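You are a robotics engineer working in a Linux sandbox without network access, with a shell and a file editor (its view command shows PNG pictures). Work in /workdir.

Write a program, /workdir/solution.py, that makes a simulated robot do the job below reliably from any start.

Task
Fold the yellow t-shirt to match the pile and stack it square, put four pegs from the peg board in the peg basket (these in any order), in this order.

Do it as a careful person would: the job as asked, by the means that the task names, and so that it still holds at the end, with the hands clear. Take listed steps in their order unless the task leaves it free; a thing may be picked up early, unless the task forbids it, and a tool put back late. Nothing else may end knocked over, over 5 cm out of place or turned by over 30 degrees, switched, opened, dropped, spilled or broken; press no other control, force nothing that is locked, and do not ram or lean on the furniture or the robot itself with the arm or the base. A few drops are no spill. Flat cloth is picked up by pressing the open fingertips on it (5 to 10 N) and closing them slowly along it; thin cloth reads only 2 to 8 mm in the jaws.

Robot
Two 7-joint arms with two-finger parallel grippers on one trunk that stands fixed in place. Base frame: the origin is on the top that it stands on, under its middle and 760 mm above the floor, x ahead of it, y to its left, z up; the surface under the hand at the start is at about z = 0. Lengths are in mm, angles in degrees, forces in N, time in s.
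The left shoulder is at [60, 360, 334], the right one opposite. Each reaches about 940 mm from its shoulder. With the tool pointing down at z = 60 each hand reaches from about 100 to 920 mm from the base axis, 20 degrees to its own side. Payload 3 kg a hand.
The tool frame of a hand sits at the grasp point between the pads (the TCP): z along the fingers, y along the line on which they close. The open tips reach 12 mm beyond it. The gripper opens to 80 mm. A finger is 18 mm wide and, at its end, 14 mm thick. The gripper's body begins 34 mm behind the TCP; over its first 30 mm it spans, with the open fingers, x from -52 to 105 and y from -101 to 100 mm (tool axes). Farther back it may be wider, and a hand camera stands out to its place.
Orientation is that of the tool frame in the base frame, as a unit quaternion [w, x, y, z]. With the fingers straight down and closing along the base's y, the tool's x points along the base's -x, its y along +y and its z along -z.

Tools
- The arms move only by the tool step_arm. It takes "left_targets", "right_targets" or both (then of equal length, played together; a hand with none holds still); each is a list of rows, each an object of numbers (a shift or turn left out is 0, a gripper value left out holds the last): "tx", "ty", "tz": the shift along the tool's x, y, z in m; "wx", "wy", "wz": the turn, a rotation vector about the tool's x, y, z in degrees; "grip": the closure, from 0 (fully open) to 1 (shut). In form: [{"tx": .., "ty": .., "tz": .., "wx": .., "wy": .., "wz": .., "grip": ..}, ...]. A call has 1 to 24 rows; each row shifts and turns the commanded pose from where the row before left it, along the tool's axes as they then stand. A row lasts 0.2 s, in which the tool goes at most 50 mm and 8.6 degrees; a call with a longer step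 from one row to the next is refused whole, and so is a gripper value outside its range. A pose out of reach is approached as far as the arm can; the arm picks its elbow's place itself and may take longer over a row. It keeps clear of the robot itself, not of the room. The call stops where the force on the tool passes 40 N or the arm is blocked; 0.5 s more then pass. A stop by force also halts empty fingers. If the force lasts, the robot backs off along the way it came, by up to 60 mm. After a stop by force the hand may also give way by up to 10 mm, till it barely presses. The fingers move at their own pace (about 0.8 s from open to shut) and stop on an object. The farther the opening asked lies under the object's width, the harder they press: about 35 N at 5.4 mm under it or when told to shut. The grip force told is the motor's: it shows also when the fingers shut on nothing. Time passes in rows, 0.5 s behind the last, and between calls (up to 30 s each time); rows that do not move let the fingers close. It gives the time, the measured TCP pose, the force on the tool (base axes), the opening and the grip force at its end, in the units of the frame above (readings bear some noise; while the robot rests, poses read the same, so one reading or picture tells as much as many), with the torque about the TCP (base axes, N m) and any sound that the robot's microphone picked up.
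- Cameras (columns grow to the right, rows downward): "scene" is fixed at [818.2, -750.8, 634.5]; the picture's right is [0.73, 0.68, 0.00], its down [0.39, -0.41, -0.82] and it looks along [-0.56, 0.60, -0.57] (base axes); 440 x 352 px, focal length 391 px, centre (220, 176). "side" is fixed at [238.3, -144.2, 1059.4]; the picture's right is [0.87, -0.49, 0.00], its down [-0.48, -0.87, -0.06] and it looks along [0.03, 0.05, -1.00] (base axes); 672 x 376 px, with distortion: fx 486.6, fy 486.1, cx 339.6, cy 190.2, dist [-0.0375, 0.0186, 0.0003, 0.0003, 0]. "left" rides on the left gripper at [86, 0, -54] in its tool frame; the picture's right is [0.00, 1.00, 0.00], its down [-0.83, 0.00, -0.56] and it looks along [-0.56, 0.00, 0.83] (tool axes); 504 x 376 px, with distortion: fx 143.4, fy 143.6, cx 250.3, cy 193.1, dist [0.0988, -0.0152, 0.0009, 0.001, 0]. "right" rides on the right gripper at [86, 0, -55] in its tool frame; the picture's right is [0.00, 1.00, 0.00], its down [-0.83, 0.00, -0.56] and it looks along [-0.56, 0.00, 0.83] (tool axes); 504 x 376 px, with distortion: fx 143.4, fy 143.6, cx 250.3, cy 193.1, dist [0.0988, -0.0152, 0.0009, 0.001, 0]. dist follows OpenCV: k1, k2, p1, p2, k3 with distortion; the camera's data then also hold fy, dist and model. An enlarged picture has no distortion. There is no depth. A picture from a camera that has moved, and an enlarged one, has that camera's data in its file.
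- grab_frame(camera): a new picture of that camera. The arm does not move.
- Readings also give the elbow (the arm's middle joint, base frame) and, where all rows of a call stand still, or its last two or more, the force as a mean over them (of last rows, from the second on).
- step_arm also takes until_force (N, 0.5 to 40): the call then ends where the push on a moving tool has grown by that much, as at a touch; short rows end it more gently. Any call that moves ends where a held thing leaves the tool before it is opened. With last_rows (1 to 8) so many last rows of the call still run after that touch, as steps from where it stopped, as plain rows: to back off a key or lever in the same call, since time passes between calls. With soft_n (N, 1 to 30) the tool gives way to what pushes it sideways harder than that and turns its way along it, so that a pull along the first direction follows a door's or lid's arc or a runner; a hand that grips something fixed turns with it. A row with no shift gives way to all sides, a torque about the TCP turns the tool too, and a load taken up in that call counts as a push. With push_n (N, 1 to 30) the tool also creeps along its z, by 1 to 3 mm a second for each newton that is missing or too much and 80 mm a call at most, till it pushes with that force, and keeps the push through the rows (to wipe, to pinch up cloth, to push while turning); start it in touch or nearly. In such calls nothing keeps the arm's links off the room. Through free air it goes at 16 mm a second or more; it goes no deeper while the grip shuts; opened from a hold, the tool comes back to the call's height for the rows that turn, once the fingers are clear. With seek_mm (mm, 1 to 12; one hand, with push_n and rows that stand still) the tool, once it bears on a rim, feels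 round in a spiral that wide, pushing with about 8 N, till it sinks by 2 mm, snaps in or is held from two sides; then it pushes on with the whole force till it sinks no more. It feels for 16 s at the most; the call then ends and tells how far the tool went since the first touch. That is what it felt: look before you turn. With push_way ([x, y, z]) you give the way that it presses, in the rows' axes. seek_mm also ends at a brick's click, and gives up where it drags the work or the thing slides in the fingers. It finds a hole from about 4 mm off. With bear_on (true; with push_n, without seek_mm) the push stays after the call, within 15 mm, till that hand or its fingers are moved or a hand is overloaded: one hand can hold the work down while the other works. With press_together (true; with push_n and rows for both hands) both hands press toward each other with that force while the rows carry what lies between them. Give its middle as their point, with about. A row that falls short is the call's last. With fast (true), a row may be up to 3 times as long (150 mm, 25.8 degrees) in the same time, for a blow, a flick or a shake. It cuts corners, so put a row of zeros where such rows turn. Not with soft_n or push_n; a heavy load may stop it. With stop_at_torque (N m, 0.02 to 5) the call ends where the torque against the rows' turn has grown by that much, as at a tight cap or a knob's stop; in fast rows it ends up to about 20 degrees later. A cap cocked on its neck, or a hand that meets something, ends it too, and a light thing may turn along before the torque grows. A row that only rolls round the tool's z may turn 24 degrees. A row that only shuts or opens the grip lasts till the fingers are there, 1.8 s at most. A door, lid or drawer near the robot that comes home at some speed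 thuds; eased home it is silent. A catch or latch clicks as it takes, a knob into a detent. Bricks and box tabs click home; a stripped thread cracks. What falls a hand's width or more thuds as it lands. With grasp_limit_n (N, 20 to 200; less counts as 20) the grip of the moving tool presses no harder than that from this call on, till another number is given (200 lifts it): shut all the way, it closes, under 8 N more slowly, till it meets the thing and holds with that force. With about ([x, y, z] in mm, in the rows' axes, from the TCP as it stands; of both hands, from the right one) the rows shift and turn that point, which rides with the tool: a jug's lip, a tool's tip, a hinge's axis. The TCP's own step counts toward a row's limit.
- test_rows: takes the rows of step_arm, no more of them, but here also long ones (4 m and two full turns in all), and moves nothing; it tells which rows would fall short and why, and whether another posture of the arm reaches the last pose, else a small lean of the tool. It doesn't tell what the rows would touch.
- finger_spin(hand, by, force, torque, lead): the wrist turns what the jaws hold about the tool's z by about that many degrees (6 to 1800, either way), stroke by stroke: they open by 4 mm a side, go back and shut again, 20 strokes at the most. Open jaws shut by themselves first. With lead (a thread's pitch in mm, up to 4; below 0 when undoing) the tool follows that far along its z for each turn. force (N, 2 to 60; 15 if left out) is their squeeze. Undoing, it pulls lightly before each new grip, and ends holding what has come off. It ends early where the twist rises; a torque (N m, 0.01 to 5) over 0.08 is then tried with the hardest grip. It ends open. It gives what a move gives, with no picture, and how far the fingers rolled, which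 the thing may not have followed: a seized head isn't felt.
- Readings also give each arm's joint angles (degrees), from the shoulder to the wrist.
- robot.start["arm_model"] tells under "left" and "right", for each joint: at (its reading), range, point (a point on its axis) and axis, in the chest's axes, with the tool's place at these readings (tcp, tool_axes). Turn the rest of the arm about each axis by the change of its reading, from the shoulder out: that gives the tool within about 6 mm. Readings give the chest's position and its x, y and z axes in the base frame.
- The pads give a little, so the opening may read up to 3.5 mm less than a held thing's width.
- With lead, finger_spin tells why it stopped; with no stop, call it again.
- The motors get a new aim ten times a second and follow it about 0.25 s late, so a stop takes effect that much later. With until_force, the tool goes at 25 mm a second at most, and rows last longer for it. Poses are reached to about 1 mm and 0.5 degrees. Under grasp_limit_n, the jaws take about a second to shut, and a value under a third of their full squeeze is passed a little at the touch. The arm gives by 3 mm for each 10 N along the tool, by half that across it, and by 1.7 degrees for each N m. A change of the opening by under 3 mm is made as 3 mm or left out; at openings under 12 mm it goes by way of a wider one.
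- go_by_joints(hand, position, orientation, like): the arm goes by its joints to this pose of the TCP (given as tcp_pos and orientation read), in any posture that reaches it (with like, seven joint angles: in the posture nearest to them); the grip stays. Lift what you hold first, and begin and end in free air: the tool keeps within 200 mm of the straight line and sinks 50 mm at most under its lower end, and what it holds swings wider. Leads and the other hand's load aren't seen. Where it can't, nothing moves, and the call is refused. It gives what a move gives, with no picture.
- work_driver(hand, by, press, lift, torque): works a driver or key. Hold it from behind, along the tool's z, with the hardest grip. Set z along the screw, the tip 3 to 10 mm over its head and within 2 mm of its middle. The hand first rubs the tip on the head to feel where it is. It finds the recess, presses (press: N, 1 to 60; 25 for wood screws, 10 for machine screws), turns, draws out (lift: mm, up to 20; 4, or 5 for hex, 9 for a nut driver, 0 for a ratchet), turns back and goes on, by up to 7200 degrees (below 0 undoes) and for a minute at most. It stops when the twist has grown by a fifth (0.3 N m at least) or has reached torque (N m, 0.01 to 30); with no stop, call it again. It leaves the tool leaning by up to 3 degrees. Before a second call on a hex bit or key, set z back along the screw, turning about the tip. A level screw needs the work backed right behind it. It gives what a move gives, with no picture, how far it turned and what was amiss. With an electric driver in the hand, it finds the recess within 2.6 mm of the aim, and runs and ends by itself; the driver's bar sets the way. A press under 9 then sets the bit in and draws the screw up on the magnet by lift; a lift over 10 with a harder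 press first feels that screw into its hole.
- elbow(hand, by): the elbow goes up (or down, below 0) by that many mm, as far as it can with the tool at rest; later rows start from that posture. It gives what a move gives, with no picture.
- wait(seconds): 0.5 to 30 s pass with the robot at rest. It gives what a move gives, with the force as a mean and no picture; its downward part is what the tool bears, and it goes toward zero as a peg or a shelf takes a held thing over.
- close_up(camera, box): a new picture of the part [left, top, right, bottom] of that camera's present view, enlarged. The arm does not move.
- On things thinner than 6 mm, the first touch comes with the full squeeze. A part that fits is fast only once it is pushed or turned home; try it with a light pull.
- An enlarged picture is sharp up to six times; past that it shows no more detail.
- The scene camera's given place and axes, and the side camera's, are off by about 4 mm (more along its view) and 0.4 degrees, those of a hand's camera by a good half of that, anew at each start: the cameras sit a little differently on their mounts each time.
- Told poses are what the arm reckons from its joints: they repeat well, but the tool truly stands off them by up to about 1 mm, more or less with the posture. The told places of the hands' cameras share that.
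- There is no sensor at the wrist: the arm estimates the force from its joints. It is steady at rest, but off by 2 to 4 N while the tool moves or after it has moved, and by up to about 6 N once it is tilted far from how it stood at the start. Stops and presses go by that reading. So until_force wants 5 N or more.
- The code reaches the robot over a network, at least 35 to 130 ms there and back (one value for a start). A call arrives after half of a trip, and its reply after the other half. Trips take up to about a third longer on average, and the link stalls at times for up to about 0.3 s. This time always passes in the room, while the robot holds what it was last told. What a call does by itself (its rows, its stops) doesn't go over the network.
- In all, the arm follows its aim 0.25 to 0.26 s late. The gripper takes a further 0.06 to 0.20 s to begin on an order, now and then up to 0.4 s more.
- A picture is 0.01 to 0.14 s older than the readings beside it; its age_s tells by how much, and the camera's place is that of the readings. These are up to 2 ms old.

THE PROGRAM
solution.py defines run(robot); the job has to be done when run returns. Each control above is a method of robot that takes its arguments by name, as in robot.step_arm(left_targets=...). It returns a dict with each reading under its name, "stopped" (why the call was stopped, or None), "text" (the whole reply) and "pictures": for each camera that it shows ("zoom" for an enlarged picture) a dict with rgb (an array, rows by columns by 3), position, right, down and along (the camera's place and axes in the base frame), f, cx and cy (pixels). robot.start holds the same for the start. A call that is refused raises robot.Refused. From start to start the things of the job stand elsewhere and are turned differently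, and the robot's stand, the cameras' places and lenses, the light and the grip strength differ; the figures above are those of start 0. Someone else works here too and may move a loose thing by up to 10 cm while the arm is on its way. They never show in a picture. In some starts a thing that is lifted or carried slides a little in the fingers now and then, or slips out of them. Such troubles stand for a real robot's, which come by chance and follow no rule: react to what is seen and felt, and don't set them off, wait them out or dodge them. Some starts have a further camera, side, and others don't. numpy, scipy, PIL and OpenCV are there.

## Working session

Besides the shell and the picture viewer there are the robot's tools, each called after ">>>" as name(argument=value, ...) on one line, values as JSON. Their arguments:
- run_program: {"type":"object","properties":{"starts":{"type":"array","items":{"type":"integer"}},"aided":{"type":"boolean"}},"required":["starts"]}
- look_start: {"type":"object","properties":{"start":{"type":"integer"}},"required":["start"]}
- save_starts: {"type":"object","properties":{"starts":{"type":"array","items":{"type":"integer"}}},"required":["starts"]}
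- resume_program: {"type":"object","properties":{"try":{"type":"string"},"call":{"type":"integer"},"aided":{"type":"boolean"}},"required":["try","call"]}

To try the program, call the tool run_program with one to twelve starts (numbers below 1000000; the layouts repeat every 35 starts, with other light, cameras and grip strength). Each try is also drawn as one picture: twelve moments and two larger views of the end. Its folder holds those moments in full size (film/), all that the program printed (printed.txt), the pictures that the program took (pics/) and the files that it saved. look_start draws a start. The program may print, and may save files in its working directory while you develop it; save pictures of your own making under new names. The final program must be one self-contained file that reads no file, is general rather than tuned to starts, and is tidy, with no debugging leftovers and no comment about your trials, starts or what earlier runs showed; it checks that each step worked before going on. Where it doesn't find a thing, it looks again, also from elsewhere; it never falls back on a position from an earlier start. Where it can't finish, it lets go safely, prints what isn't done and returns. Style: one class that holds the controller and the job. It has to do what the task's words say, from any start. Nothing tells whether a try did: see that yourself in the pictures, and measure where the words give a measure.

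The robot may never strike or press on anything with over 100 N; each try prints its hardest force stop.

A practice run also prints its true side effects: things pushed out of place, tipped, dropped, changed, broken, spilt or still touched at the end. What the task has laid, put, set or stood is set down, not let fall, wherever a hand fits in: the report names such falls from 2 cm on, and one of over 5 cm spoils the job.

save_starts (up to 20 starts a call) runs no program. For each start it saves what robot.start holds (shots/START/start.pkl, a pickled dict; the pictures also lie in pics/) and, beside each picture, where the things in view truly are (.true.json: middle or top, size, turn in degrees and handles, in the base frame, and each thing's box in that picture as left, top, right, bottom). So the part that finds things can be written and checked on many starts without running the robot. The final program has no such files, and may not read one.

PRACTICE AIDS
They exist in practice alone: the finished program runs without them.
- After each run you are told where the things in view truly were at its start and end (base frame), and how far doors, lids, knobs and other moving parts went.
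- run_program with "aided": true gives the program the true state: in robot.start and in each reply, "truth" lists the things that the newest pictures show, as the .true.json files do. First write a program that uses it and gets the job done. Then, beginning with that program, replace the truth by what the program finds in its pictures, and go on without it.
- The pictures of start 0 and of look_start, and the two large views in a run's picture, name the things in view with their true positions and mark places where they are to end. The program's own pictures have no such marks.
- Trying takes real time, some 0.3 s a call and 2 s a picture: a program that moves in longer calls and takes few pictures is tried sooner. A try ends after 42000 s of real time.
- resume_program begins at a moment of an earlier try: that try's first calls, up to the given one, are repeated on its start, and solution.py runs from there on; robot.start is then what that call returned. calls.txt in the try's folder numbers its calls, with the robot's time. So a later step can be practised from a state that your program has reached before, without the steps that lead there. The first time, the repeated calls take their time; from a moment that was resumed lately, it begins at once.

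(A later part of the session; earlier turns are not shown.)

View /workdir/tmp/o.jpg

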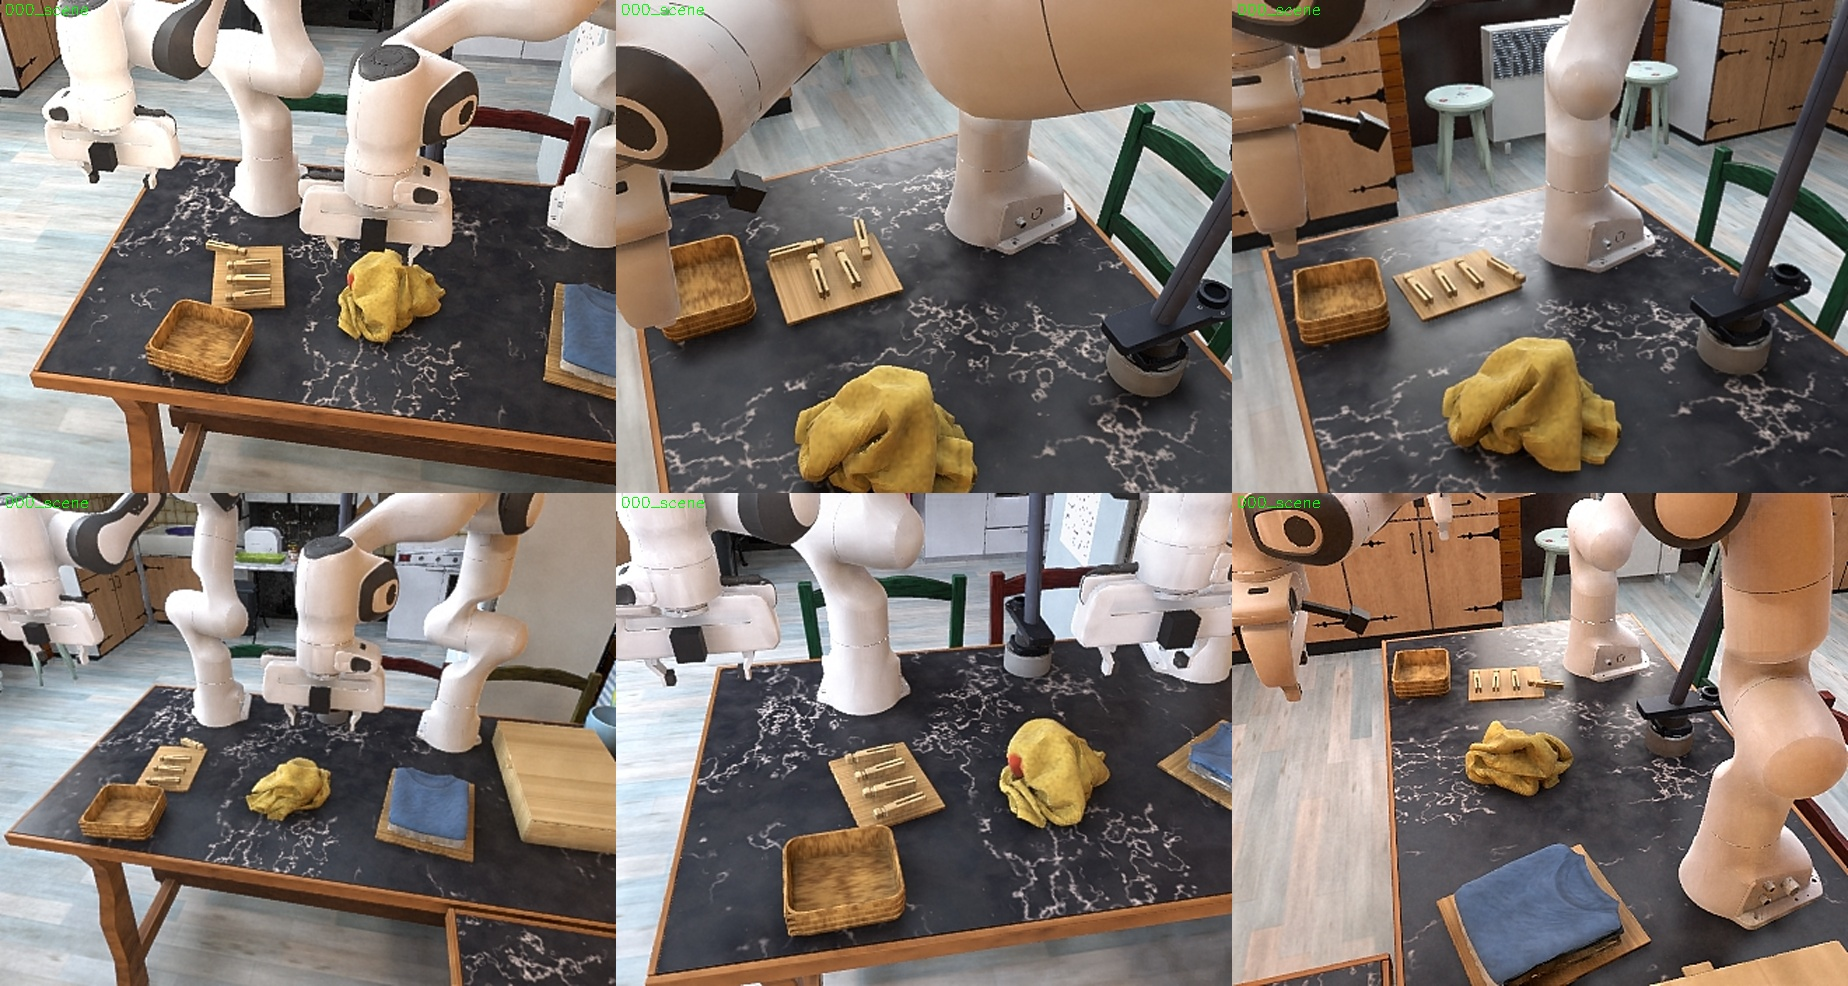

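```bash
cd /workdir; ls; ls dev runs | head -100; cat dev/core.py
```

```text
dev
mo.py
mo2.py
mont.py
pics
runs
shots
solution.py
start0
tmp
dev:
core.py
core_old.py
dbg.py
e1.py
e2.py
e3.py
e4.py
e5.py
fake.py
key.py
kin.py
lib0.py
tv.py
view.py

runs:
002_start1
004_start0
005_start0
005_start1
005_start4
005_start6
006_start0
006_start1
006_start10
006_start15
006_start19
006_start2
006_start20
006_start23
006_start28
006_start30
006_start4
006_start9
007_start0
007_start1
007_start10
007_start2
007_start21
007_start24
007_start26
007_start31
007_start4
007_start9
008_start0
008_start1
008_start10
008_start2
008_start21
008_start24
008_start26
008_start3
008_start31
008_start4
008_start6
008_start9
import numpy as np
import cv2
from scipy import ndimage as ndi
from scipy.spatial.transform import Rotation as Rot

HANDS = ('left', 'right')
SIDE = {'left': 1.0, 'right': -1.0}
OTHER = {'left': 'right', 'right': 'left'}
SHOULDER = {'left': np.array([60.0, 360.0]), 'right': np.array([60.0, -360.0])}
CELL = 2.0
ORIGIN = np.array([-40.0, -600.0])
GRID = np.dstack(np.meshgrid(ORIGIN[0] + CELL * np.arange(400), ORIGIN[1] + CELL * np.arange(600)))
norm = np.linalg.norm


def unit(v):
    v = np.asarray(v, float)
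    return v / max(norm(v), 1e-9)


def heading(deg):
    return np.array([np.cos(np.radians(deg)), np.sin(np.radians(deg))])


def angle(v):
    return float(np.degrees(np.arctan2(v[1], v[0])))


def wrap(deg, near=0.0, period=360):
    return near + (deg - near + period / 2) % period - period / 2


def at(xy, z):
    return np.array([xy[0], xy[1], z], float)


def disc(mm):
    n = 2 * int(round(mm / CELL)) + 1
    return cv2.getStructuringElement(cv2.MORPH_ELLIPSE, (n, n))


def grow(mask, mm):
    op = cv2.dilate if mm > 0 else cv2.erode
    return op(mask.astype(np.uint8), disc(abs(mm))) > 0


def parts(mask, least=0.0):
    labels, n = ndi.label(mask)
    sizes = np.bincount(labels.ravel(), minlength=n + 1)[1:] * CELL ** 2
    return [labels == i + 1 for i in np.argsort(-sizes) if sizes[i] >= least]


def sample(plan, points):
    cells = (np.asarray(points, float) - ORIGIN) / CELL
    return ndi.map_coordinates(plan.astype(np.float32), [np.atleast_1d(cells[..., 1]), np.atleast_1d(cells[..., 0])],
                               order=1).reshape(cells.shape[:-1])


def outline(mask):
    rings = cv2.findContours(mask.astype(np.uint8), cv2.RETR_EXTERNAL, cv2.CHAIN_APPROX_NONE)[0]
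    return max(rings, key=len)[:, 0] * CELL + ORIGIN


def corners(mask, radius=30):
    """Convex corners of a shape: (tip, unit vector inward, share of a disc round the tip that is filled)."""
    ring, kernel = outline(mask), disc(radius).astype(np.float32)
    filled = sample(cv2.filter2D(mask.astype(np.float32), -1, kernel / kernel.sum()), ring)
    found, points = [], GRID[mask]
    for i in np.argsort(filled):
        if filled[i] < 0.43 and filled[i] <= filled[norm(ring - ring[i], axis=1) < radius].min():
            if all(norm(ring[i] - c[0]) > radius for c in found):
                near = points[norm(points - ring[i], axis=1) < 1.3 * radius]
                found.append((ring[i], unit(near.mean(0) - ring[i]), filled[i]))
    return found


def rectangle(mask, near, span=25):
    """Middle, direction, length and width of the rectangle that a shape's sides follow."""
    points, ring, best = GRID[mask], outline(mask), None
    for a in near + np.arange(-span, span + 0.1, 0.5):
        axes = np.array([heading(a), heading(a + 90)])
        low, high = np.percentile(points @ axes.T, [5, 95], axis=0)
        middle, half = (low + high) / 2, (high - low) / 1.8
        miss = np.minimum(abs((abs(ring @ axes.T - middle) - half).max(1)), 10).mean()
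        if best is None or miss < best[0]:
            best = miss, middle @ axes, a, 2 * half[0], 2 * half[1]
    return best[1:]


def project(pic, points):
    d = np.asarray(points, float) - pic['position']
    depth = d @ pic['along']
    depth = np.where(depth > 1.0, depth, np.nan)
    x, y = d @ pic['right'] / depth, d @ pic['down'] / depth
    if pic.get('dist') is not None:
        k1, k2, p1, p2, k3 = pic['dist']
        r = x * x + y * y
        k = np.where(r < 4.5, 1 + r * (k1 + r * (k2 + r * k3)), np.nan)
        x, y = x * k + 2 * p1 * x * y + p2 * (r + 2 * x * x), y * k + p1 * (r + 2 * y * y) + 2 * p2 * x * y
    return np.stack([pic['cx'] + pic['f'] * x, pic['cy'] + pic.get('fy', pic['f']) * y], -1)


def flatten(pic, z, grid=GRID):
    uv = project(pic, np.dstack([grid, np.full(grid.shape[:2], float(z))]))
    uv = np.nan_to_num(uv, nan=-9.0).astype(np.float32) - 0.5
    h, w = pic['rgb'].shape[:2]
    seen = (uv[..., 0] >= 0) & (uv[..., 0] <= w - 1) & (uv[..., 1] >= 0) & (uv[..., 1] <= h - 1)
    return cv2.remap(pic['rgb'], uv[..., 0], uv[..., 1], cv2.INTER_LINEAR).astype(np.float32), seen


class Trouble(Exception):
    pass


def attitude(yaw, lean):
    """Tool axes for fingers that point down, turned by yaw and leaning toward the level vector lean (degrees)."""
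    turn = Rot.from_rotvec([lean[1], -lean[0], 0], degrees=True) * Rot.from_euler('z', yaw, degrees=True)
    return turn.as_matrix() @ np.diag([-1.0, 1.0, -1.0])


def reachable(hand, pos, lean=(0, 0), way=None):
    """The lean nearest to the given one that keeps the wrist neither too near to its shoulder nor too far."""
    out = np.asarray(pos, float) - at(SHOULDER[hand], 334)
    way = unit(out[:2]) if way is None else way
    best = None
    for k in sorted(range(-40, 41), key=abs):
        tried = np.asarray(lean, float) + k * way
        fingers = attitude(0, tried)[:, 2]
        flange = out - 207 * fingers
        level = at(flange, 0)
        span = norm(flange - 88 * unit(level - fingers * (level @ fingers)))
        miss = max(238 - span, span - 690, 0)
        if miss == 0:
            return tried
        if best is None or miss < best[0]:
            best = miss, tried
    return best[1]


class Base:
    def __init__(self, robot):
        self.robot = robot
        self.pose, self.yaw, self.lean = {}, {}, {}
        self.read(robot.start)

    def note(self, *a): pass
    def keep(self, *a, **k): pass

    def read(self, reply):
        self.reading = reply
        for h in HANDS:
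            w, x, y, z = reply[h + '_orientation']
            R = Rot.from_quat([x, y, z, w]).as_matrix()
            self.pose[h] = (np.array(reply[h + '_tcp_pos'], float), R)
            self.lean[h] = unit(R[:2, 2]) * np.degrees(np.arccos(np.clip(-R[2, 2], -1, 1)))
            level = R[:, 1] @ attitude(0, self.lean[h])
            self.yaw[h] = wrap(angle([level[1], level[0]]), -SIDE[h] * 90)

    def tcp(self, hand):
        return self.pose[hand][0]

    def go(self, *legs, **options):
        """Each leg: {hand: dict(pos, yaw, lean, grip), 'speed': mm/s, 'rows': least}."""
        hands = [h for h in HANDS if any(h in leg for leg in legs)]
        tracks = {h: [] for h in hands}
        now = {h: np.r_[self.tcp(h), self.yaw[h], self.lean[h]] for h in hands}
        for leg in legs:
            goals, n = dict(now), leg.get('rows', 1)
            for h in hands:
                goal = leg.get(h, {})
                if 'pos' in goal:
                    goals[h] = np.r_[goal['pos'], goal.get('yaw', now[h][3]), reachable(h, goal['pos'], goal.get('lean', (0, 0)))]
                step = goals[h] - now[h]
                n = max(n, norm(step[:3]) / (0.2 * leg.get('speed', 450)), norm(step[3:]) / 17)
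            n = int(np.ceil(n))
            for h in hands:
                for k in range(1, n + 1):
                    row = now[h] + (goals[h] - now[h]) * k / n
                    lean = reachable(h, row[:3], row[4:]) if norm(goals[h] - now[h]) > 0 else row[4:]
                    tracks[h].append((row[:3], attitude(row[3], lean), leg.get(h, {}).get('grip')))
            now = goals
        self.play(tracks, **options)

    def play(self, tracks, **options):
        total = len(next(iter(tracks.values())))
        for first in range(0, total, 24):
            args, goals = dict(options), {}
            for h, track in tracks.items():
                p, R = self.pose[h]
                rows = args[h + '_targets'] = []
                for q, Q, grip in track[first:first + 24]:
                    shift = R.T @ (q - p) / 1000
                    turn = Rot.from_matrix(R.T @ Q).as_rotvec(degrees=True)
                    if norm(shift) > 0.049 or norm(turn) > 8.4:
                        args['fast'] = True
                    rows.append(dict(zip(('tx', 'ty', 'tz', 'wx', 'wy', 'wz'), np.round(np.r_[shift, turn], 7).tolist())))
                    if grip is not None:
                        rows[-1]['grip'] = float(grip)
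                    p, R = q, Q
                goals[h] = p
            self.read(self.robot.step_arm(**args))
            self.note('step', {k: v for k, v in args.items() if 'targets' not in k}, len(rows), goals)
            stopped = self.reading['stopped']
            if stopped and 'until_force' in options and 'as was asked' in stopped:
                return
            if stopped:
                raise Trouble(stopped)
            if 'push_n' not in options and any(norm(self.tcp(h) - goals[h]) > 15 for h in tracks):
                raise Trouble('an arm fell short of its goal')

    def repose(self, hand, pos, yaw, lean=(0, 0), **_):
        """Go to a pose by the joints, ending with the elbow upright."""
        bearing = angle(np.asarray(pos[:2]) - SHOULDER[hand])
        like = [-SIDE[hand] * bearing, 15, 0, 125, 0, 50, SIDE[hand] * (yaw - bearing)]
        x, y, z, w = Rot.from_matrix(attitude(yaw, reachable(hand, pos, lean))).as_quat()
        try:
            self.read(self.robot.go_by_joints(hand=hand, position=[float(v) for v in pos],
                                              orientation=[float(v) for v in (w, x, y, z)], like=[float(v) for v in like]))
            self.note('step', 'joints', hand, {hand: pos})
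        except self.robot.Refused as why:
            self.note('refused', hand, str(why))
        return norm(self.tcp(hand) - pos) < 15

    def travel(self, *legs):
        """Move empty hands through free air, and mend an arm's posture if it has twisted."""
        goals = {h: legs[-1][h] for h in HANDS if h in legs[-1]}
        try:
            self.go(*legs)
        except Trouble:
            if self.reading['stopped']:
                raise
        for _ in range(2):
            for h, goal in goals.items():
                joints = self.reading[h + '_joint angles']
                if norm(self.tcp(h) - goal['pos']) > 15 or abs(joints[2]) > 75 or abs(joints[4]) > 75:
                    self.repose(h, **goal)
            if all(norm(self.tcp(h) - goal['pos']) <= 15 for h, goal in goals.items()):
                return
        raise Trouble('a hand cannot get to its place')

    def photo(self, hand, points):
        p, R = self.pose[hand]
        lens = self.robot.start['pictures'][hand]
        cam = dict(lens, position=p + R @ [86, 0, -54.5], right=R @ [0, 1, 0], down=R @ [-0.827, 0, -0.562], along=R @ [-0.562, 0, 0.827])
        uv = project(cam, points)
        low = np.clip(np.nanmin(uv, 0), 2, [440, 260])
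        high = np.clip(np.nanmax(uv, 0), low + 40, [502, 330])
        reply = self.robot.close_up(camera=hand, box=[int(v) for v in (*low, *high)])
        self.truth = reply.get('truth')
        return reply['pictures']['zoom']

    @staticmethod
    def tones(image, seen):
        bright = image.max(2)
        dark = seen & (bright < np.percentile(bright[seen], 25))
        table = np.median(image[dark], 0) + 8
        cast = (table / table.mean()) ** 0.7
        r, g, b = np.moveaxis(cv2.GaussianBlur(image, (0, 0), 0.6) / cast, 2, 0)
        level = table.mean() - 8
        warm = seen & (r - b > 0.36 * r) & (r - b > 0.45 * level + 8)
        blue = seen & (b - r > 0.22 * b) & (b > 1.3 * level + 10)
        return warm, blue, (g - b) / np.maximum(r - b, 1)
```

```bash
cd /workdir; cat dev/dbg.py; cat dev/e5.py
```

```text
import time, pickle
class Debug:
    t0 = time.time(); k = 0; truth = None; known = None
    def note(s, *a):
        r = s.reading
        f = lambda v: ' '.join('%.0f' % x for x in v)
        with open('log.txt', 'a') as o:
            if a[0] == 'step':
                goals = a[-1]
                print('[%4.0f|%5.1f]' % (time.time()-s.t0, r['time_s']), *a[1:-1], *['%s %s (%s) F %s w%.1f g%.0f j%d/%d' % (h[0].upper(), f(r[h+'_tcp_pos']), f(np.array(goals[h])-r[h+'_tcp_pos']), f(r[h+'_ft_force']), r[h+'_gripper_width'], r[h+'_grip_force'], *r[h+'_joint angles'][1:3]) for h in goals], file=o)
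                std = tuple(k+':' for k in r)
                extra = [l for l in r['text'].split('\n') if l.strip() and not l.startswith(std) and not l.startswith(('chest', 'truth', 'stops so far'))]
                if extra: print('      ', str(extra)[:500], file=o)
                with open('joints.txt', 'a') as j: print(r['time_s'], r['left_joint angles'], r['right_joint angles'], file=j)
            else: print('   ', *[np.round(x, 1).tolist() if isinstance(x, (np.ndarray, float)) else x for x in a], file=o)
    def thing(s, name):
        for t in s.truth or []:
            if t['name'].startswith(name) and 'centre' in t: return t
    def keep(s, name, pic=None, image=None, mask=None, marks=(), lines=(), **more):
        s.k += 1; name = '%02d_%s' % (s.k, name)
        pickle.dump(dict(pic=pic, truth=s.truth, mask=None if mask is None else np.packbits(mask), marks=marks, lines=lines, time=s.reading['time_s'], edge=getattr(s, 'edge', None), things=np.packbits(s.things) if hasattr(s, 'things') else None, **more), open(name+'.pkl', 'wb'))
        t = s.thing('yellow')
        if t: s.note('truth', name, t['own_corners'], t['neck'], t['lies_open'], t['top_z'])
        if image is None:
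            cv2.imwrite(name+'.jpg', pic['rgb'][:, :, ::-1]); return
        im = np.ascontiguousarray(np.clip(image, 0, 255).astype(np.uint8)[:, :, ::-1])
        px = lambda p: tuple(int(round(v)) for v in (np.array(p[:2])-ORIGIN)/CELL)
        if mask is not None: cv2.drawContours(im, cv2.findContours(mask.astype(np.uint8), 0, 1)[0], -1, (255, 0, 255), 1)
        for l in lines: cv2.polylines(im, [np.array([px(p) for p in l])], True, (255, 255, 0), 1)
        if t:
            for p, c in zip(t['own_corners']+[t['neck']], [(0,0,255),(0,0,255),(0,255,0),(0,255,0),(255,255,255)]): cv2.circle(im, px(p), 3, c, -1)
        for p in marks: cv2.drawMarker(im, px(p), (255, 0, 0), 0, 12, 2)
        ys = GRID[mask][:, 1] if mask is not None and mask.any() else np.zeros(1)
        top = int(np.clip((1200-600-ys.mean())/2-160, 0, 280))
        cv2.imwrite(name+'.jpg', im[::-1][top:top+320, 50:360])
    def snap(s, name, cam='scene'):
        r = s.robot.grab_frame(camera=cam); s.truth = r.get('truth'); s.keep(name, r['pictures'][cam])
class Job(Debug, Base):
    def park(s, h): return dict(pos=[400, SIDE[h]*400, 340], yaw=-SIDE[h]*80, grip=0.5)
    def above(s, h, p, z=140):
        dy = abs(p[1]-SHOULDER[h][1]); return [np.clip(60+np.sqrt(max(335**2-dy**2, 0)), p[0], p[0]+80), p[1], z]
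    def view(s, h, x=340, y=None, z=560): return dict(pos=[x, (s.mid if y is None else y)-SIDE[h]*10, z], yaw=-SIDE[h]*90, lean=(0, SIDE[h]*15), grip=0.5)
    def area(s, x0=60, x1=660, w=310, y=None): return [[x, (s.mid if y is None else y)+d, 0] for x in (x0, x1) for d in (-w, w)]
    def clear(s, **goals):
        low = [h for h in HANDS if s.tcp(h)[2] < 140]; legs = []
        if low: legs = [dict({h: dict(pos=s.tcp(h)+[0, 0, 35], lean=s.lean[h]) for h in low}, speed=200), {h: dict(pos=s.above(h, s.tcp(h), 180)) for h in low}]
        if s.tcp('left')[1]-s.tcp('right')[1] < 140 or s.tcp('right')[1] > 0:
            legs.append({h: dict(pos=[np.clip(s.tcp(h)[0], 290, 500), SIDE[h]*max(SIDE[h]*s.tcp(h)[1], 170), max(s.tcp(h)[2], 280)]) for h in HANDS})
        s.travel(*legs, goals)
    def survey(s):
        s.mid = -10; s.things = np.zeros(GRID.shape[:2], bool)
        s.clear(left=s.view('left'), right=s.park('right'))
        pic = s.photo('left', s.area(w=480)); im, seen = flatten(pic, 5); warm, blue, hue = s.tones(im, seen)
        warm = grow(grow(warm, 2), -2)
        ps = parts(grow(grow(warm, -8), 8), 3000)
        heap = min(ps, key=lambda m: norm(GRID[m].mean(0)-[360, 0]))
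        heap = ndi.binary_fill_holes(warm & grow(heap, 20))
        rest = np.any(parts((warm | blue) & ~heap, 400), 0)
        lane = rest & (abs(GRID[..., 1]) < 100) & (GRID[..., 0] > 480)
        s.edge = np.median(GRID[lane][:, 0])
        s.things = ndi.binary_fill_holes(rest & (GRID[..., 0] < s.edge-12) & (GRID[..., 0] > 150))
        ys = GRID[s.things & (GRID[..., 0] > 350)][:, 1]; s.lo, s.hi = ys[ys < 0].max(), ys[ys > 0].min(); s.mid = (s.lo+s.hi)/2
        s.room = ndi.distance_transform_edt(~s.things)*CELL
        s.note('edge', s.edge, 'lane', s.lo, s.hi); s.keep('survey', pic, im, heap | s.things)
    def look(s, name, z=6):
        if norm(s.tcp('left')-s.view('left')['pos']) > 60: s.clear(left=s.view('left'), right=s.park('right'))
        pic = s.photo('left', s.area()); im, seen = flatten(pic, z); warm, blue, hue = s.tones(im, seen)
        m = warm & ~grow(s.things, 4) & (GRID[..., 0] < s.edge-7)
        m = ndi.binary_fill_holes(parts(grow(grow(m, -4), 4))[0]); s.last = (name, pic, im, m)
        s.red = (grow(m, -6) & (hue < 0.3)).sum()*CELL**2
        return m
    def pinch(s, spots, z=24, gap=36):
        """spots: {hand: (point, yaw)}"""
        aims = {}; g = 1-gap/80
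        for h, (p, yaw) in spots.items():
            across = heading(yaw); lean = 0
            if sample(s.room, p-across*70) < 35: lean = -8
            elif sample(s.room, p+across*40) < 25: lean = 9
            aims[h] = reachable(h, at(p, z), across*lean, across)
        s.travel({h: dict(pos=s.above(h, p), yaw=yaw, lean=aims[h], grip=g) for h, (p, yaw) in spots.items()})
        s.go(dict({h: dict(pos=at(spots[h][0], z+26), lean=aims[h]) for h in aims}, speed=250), dict({h: dict(pos=at(spots[h][0], z), lean=aims[h]) for h in aims}, speed=80))
        steps = (g, g, g+(1-g)*.35, g+(1-g)*.7, 1.0) if s.var % 2 else (g, g, g, 1.0)
        s.play({h: [(*s.pose[h], v) for v in steps] for h in aims}, push_n=7)
    def held(s, h): return s.reading[h+'_gripper_width'] > 1.0
    def line(s, c, a, d, z, lean=(0, 0), **more):
        return dict({h: dict(pos=at(np.array(c, float)+SIDE[h]*heading(a)*d/2, z), yaw=a-90-SIDE[h]*(90-s.toe), lean=lean) for h in HANDS}, **more)
    def span(s):
        p, q = s.tcp('left')[:2], s.tcp('right')[:2]
        return (p+q)/2, wrap(angle(p-q), 90), norm(p-q)
    def hoist(s, p, q, C, z, a1=90, gap=36):
        a = wrap(angle(p-q), 90)
        s.toe = 52 if norm(p-q) > 250 and max(p[0], q[0]) < 235 else 0
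        s.pinch(dict(left=(p, a-180+s.toe), right=(q, a-s.toe)), gap=gap)
        c, a, d = s.span(); C = np.array(C, float)
        c = np.array([max(c[0], min(c[0]+60, 240)), c[1]])
        s.go(s.line(c, a, d, 120, speed=300), *[s.line(c+(C-c)*t*t, a+(a1-a)*t, d, 120+(z-120)*t, speed=400) for t in (1/3, 2/3, 1)])
        if not all(map(s.held, HANDS)): raise Trouble('missed')
    def stretch(s, most=560):
        c, a, d = s.span()
        s.go(s.line(c, a, most, s.tcp('left')[2], speed=25), until_force=6)
        d = s.span()[2]; s.note('taut', d); return d
    def let_go(s, gap=36):
        s.go({h: dict(grip=1-gap/80) for h in HANDS})
    def order(s, p, q):
        if abs(p[1]-q[1]) < 0.3*norm(p-q):
            near, far = sorted((p, q), key=lambda v: v[0])
            return (near, far) if p[1]+q[1] > 0 else (far, near)
        return (p, q) if p[1] > q[1] else (q, p)
    def spread(s, p, q):
        pair = s.order(p, q); s.fresh = int(pair[1] is p)
        s.hoist(*pair, (240, s.mid/2), 480)
        d = s.stretch()-20
        x0 = np.interp(d, [300, 490], [150, 200]); z0 = np.interp(d, [300, 490], [430, 340]); x1 = s.edge-45
        z1 = np.interp(d, [300, 360], [35, 70])
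        s.go(s.line((x0, s.mid/2), 90, d, z0+40, speed=250), s.line((x0+15, s.mid/2), 90, d, z0, speed=250),
             s.line((x1-50, s.mid), 90, d, z1+60, speed=280), s.line((x1, s.mid), 90, min(d, s.hi-s.lo-30), z1, speed=200))
        s.ends = [s.tcp(h)[:2] for h in HANDS]; s.let_go()
    def lay_by_hem(s, p, q):
        s.hoist(p, q, (s.edge-40, s.mid), 480, gap=30)
        d = s.stretch(340)-10; s.snap('hang')
        x1 = max(s.edge-430, 165); b = 90+s.mid/7
        far, low = [(70, 390), (20, 430), (110, 380)][s.var % 3]
        s.go(s.line((s.edge+far, s.mid), 90, d, 470, speed=250), s.line((s.edge+far-15, s.mid), 90, d, low, speed=200),
             s.line((x1+65, s.mid*0.35), b, d, 85, speed=250), s.line((x1+12, s.mid*0.25), b, d, 26, speed=150))
        s.ends = [s.tcp(h)[:2] for h in HANDS]; s.let_go(30)
    def turn(s, p, q):
        a = 0 if wrap(angle(p-q), 90) < 90 else 180; sd = 1 if a == 0 else -1
        s.hoist(p, q, (390, s.mid-sd*60), 480, a1=a, gap=30)
        d = s.span()[2]
        s.go(s.line((390, s.mid-sd*110), a, d, 330, speed=300), s.line((390, s.mid+sd*40), a, d, 105, speed=250), s.line((390, s.mid+sd*100), a, d, 28, speed=200))
        s.ends = [s.tcp(h)[:2] for h in HANDS]; s.let_go(30)
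    def grasps(s, m):
        out = []
        for tip, u, f in corners(m):
            g = tip+u*16
            if sample(s.room, g) > 22 and 135 < g[0] < s.edge-16: out.append((g, f))
        return out
    def inward(s, m, tip, depth=17):
        P = GRID[m]; return tip+unit(P[norm(P-tip, axis=1) < 42].mean(0)-tip)*depth
    def choose(s, m):
        ring = outline(m); ring = ring[(sample(s.room, ring) > 10) & (ring[:, 0] > 140)]
        if s.ends is None:
            far = norm(ring-GRID[m].mean(0), axis=1); a = ring[far.argmax()]
            b = ring[np.argmax(far*(norm(ring-a, axis=1) > 195))]
            return s.inward(m, a), s.inward(m, b)
        G = s.grasps(m)
        ends = [min(G, key=lambda g: norm(g[0]-e)+150*g[1])[0] for e in s.ends]
        n = heading(angle(s.ends[0]-s.ends[1])+90)
        tip = max(G, key=lambda g: abs((g[0]-s.ends[0]) @ n)-150*g[1])[0]
        ends.sort(key=lambda e: norm(e-s.ends[s.fresh]))
        return tip, ends[0] if norm(ends[0]-tip) > 160 else ends[1]
    def hem(s, m):
        t = s.thing('yellow'); oc = np.array(t['own_corners']); C = corners(m)
        hits = [min(C, key=lambda c: norm(c[0]-p[:2])) for p in oc[:2]]
        if all(norm(c[0]-p[:2]) < 32 and abs(p[2]) < 30 for c, p in zip(hits, oc)) and norm(oc[0]-oc[1]) > 200:
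            return [c[0]+c[1]*17 for c in hits]
    def flat(s, m):
        t = s.thing('yellow'); oc = np.array(t['own_corners'])[:, :2]; n = np.array(t['neck'][:2]); o = oc[:2].mean(0)
        s.note('flat?', norm(oc[0]-oc[1]), norm(oc[2]-oc[3]), norm(n-o), 'area', m.sum()*4, 'red', s.red)
        return norm(oc[0]-oc[1]) > 270 and norm(n-o) > 350 and abs(angle(n-o)) < 20
    def recover(s):
        for h in HANDS:
            if s.held(h) and s.reading[h+'_gripper_width'] < 15 and s.tcp(h)[2] > 100:
                o = OTHER[h]
                if not (s.held(o) and s.reading[o+'_gripper_width'] < 15): s.go({o: s.park(o)}, {h: dict(pos=[300, s.mid, 400], yaw=-SIDE[h]*90)}, {h: dict(pos=[470, s.mid, 60]), 'speed': 250})
                else:
                    c, a, d = s.span(); s.go(s.line((380, s.mid), 90, min(d, 300), 300), s.line((450, s.mid), 90, min(d, 300), 70, speed=250))
                break
        s.let_go(); s.ends = None
    def open_out(s):
        s.ends = None; last = None
        for k in range(7):
            if s.reading['time_s'] > 125: break
            try:
                m = s.look('c%d' % k); hem = s.hem(m); s.note('red', s.red)
                if last == 'hem' and s.flat(m) and s.red < 500:
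                    s.keep(*s.last); return m
                pair = hem or s.choose(m); s.keep(*s.last, marks=pair, ends=s.ends, last=last)
                if hem:
                    p, q = hem
                    if last == 'turn': swap = norm(p-s.ends[0]) < norm(q-s.ends[0])
                    else: swap = ((GRID[m].mean(0)-p) @ heading(angle(p-q)-90) < 0) != (s.red >= 500)
                    if swap: p, q = q, p
                    if abs(wrap(angle(p-q)-90)) < 108: last = 'hem'; s.lay_by_hem(p, q)
                    else: last = 'turn'; s.turn(q, p)
                else: last = 'spread'; s.spread(*pair)
            except Trouble as e:
                s.note('TROUBLE', str(e)); last = None; s.recover()
        m = s.look('end'); s.keep(*s.last, ends=s.ends, last=last)
        return m if last == 'hem' and s.flat(m) else None
    swapfold = False; toe = 0
    def flip(s, spots, goals, gap=30, z=24, low=32):
        s.pinch(spots, gap=gap, z=z)
        P = {h: s.tcp(h)[:2] for h in spots}; legs = []
        for t in np.radians([25, 55, 90, 125, 155, 180]):
            legs.append(dict({h: dict(pos=at(P[h]+(goals[h]-P[h])*(1-np.cos(t))/2, 18+(low-18)*t/np.pi+0.40*norm(goals[h]-P[h])*np.sin(t))) for h in spots}, speed=180))
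        s.go(*legs); s.let_go(gap)
    def fold(s, m):
        t = s.thing('yellow'); oc = np.array(t['own_corners'])[:, :2]; n = np.array(t['neck'][:2])
        o = oc[:2].mean(0); a = angle(n-o); ev, eu = heading(a), heading(a+90); f = 95
        for near in HANDS:
            sd = SIDE[near]; far = OTHER[near]; ring = outline(m); U, V = (ring-o) @ eu*sd, (ring-o) @ ev
            hem = ring[np.argmax(U-V)]+ev*12-eu*sd*13
            tip = ring[np.argmax(np.where(V > 230, U, 0))]; P = GRID[m]; tip = tip+unit(P[norm(P-tip, axis=1) < 45].mean(0)-tip)*18
            spots = {near: (hem, a-sd*90), far: (tip, a+sd*90)} if s.swapfold else {far: (hem, a+sd*90), near: (tip, a-sd*90)}
            goals = {h: p-2*((p-o) @ eu*sd-f)*eu*sd for h, (p, _) in spots.items()}
            s.keep(*s.last, marks=[hem, tip, *goals.values()])
            s.flip(spots, goals); m = s.look('side', 10)
        c, a, L, W = rectangle(m, a); ev, eu = heading(a), heading(a+90); s.note('strip', c, a, L, W)
        ring = outline(m); U, V = (ring-c) @ eu, (ring-c) @ ev
        spots = {h: (ring[np.argmax(SIDE[h]*U-V)]+ev*13-eu*SIDE[h]*16, a-SIDE[h]*90) for h in HANDS}
        line = c+ev*(L/2-229)
        goals = {h: line+ev*((line-spots[h][0]) @ ev)+eu*SIDE[h]*(W/2-16) for h in HANDS}
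        s.keep(*s.last, marks=[p for p, _ in spots.values()]+list(goals.values()))
        s.flip(spots, goals, gap=36, z=28, low=45)
        pile = s.pile()
        m = s.look('packet', 18); c, a, L, W = rectangle(m, a); ev, eu = heading(a), heading(a+90); s.note('packet', c, a, L, W)
        inset = [14, 24][s.var//2 % 2]; s.toe = 0
        spots = {h: (c-ev*(L/2-inset)+eu*SIDE[h]*(W/2-20), a-SIDE[h]*90) for h in HANDS}
        s.keep(*s.last, marks=[p for p, _ in spots.values()])
        s.pinch(spots, z=36, gap=2*inset+18)
        c, a, d = s.span(); C, A, PL, PW = pile; e = heading(A); far = C+e*(PL/2-inset); near = far-e*(L-inset+12); top = 52
        zz = top+L+20; tilt = -e*np.interp(norm(near+heading(A+90)*d/2-SHOULDER['left']), [150, 300], [40, 0])
        s.go(s.line(c+ev*50, a, d, 130, speed=200), s.line(c+ev*120, a, d, zz, speed=200), s.line((near+e*100+c+ev*120)/2, (a+A+90)/2, d, zz+25, speed=250), s.line(near+e*80, A+90, d, zz+25, tilt*.6, speed=250), s.line(near, A+90, d, zz+10, tilt, speed=150))
        s.snap('carry')
        s.go(s.line(near+e*12, A+90, d, zz-22, tilt, speed=150), s.line(far-e*90, A+90, d, top+125, tilt*.3, speed=150), s.line(far-e*25, A+90, d, top+65, speed=150), s.line(far, A+90, d, top+30, speed=100))
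        s.let_go(40); s.pile('stack')
    def pile(s, name='pile'):
        s.clear(left=s.view('left', 380, 300, 480), right=s.park('right'))
        pic = s.photo('left', s.area(160, 600, 200, 330)); im, seen = flatten(pic, 48 if name == 'pile' else 68); warm, blue, hue = s.tones(im, seen)
        m = ndi.binary_fill_holes(parts(grow(grow(blue if name == 'pile' else warm & (hue > .62), -4), 4))[0]); r = rectangle(m, 5, 40); t = s.thing('folded blue')
        s.note(name, *r, t); s.keep(name, pic, im, m)
        if name == 'stack': s.snap('stack')
        return (np.array(t['centre'][:2]), t['yaw']-90, 229, 189) if t else r
    def run(s):
        s.var = int(abs(s.robot.start['left_tcp_pos'][0])+abs(s.robot.start['left_tcp_pos'][2])) % 12; s.note('var', s.var)
        s.survey()
        m = s.open_out()
        if m is not None: s.fold(m)
def run(robot):
    j = Job(robot)
    try: j.run()
    except Exception:
        import traceback; j.note(traceback.format_exc()); print('crash')
```

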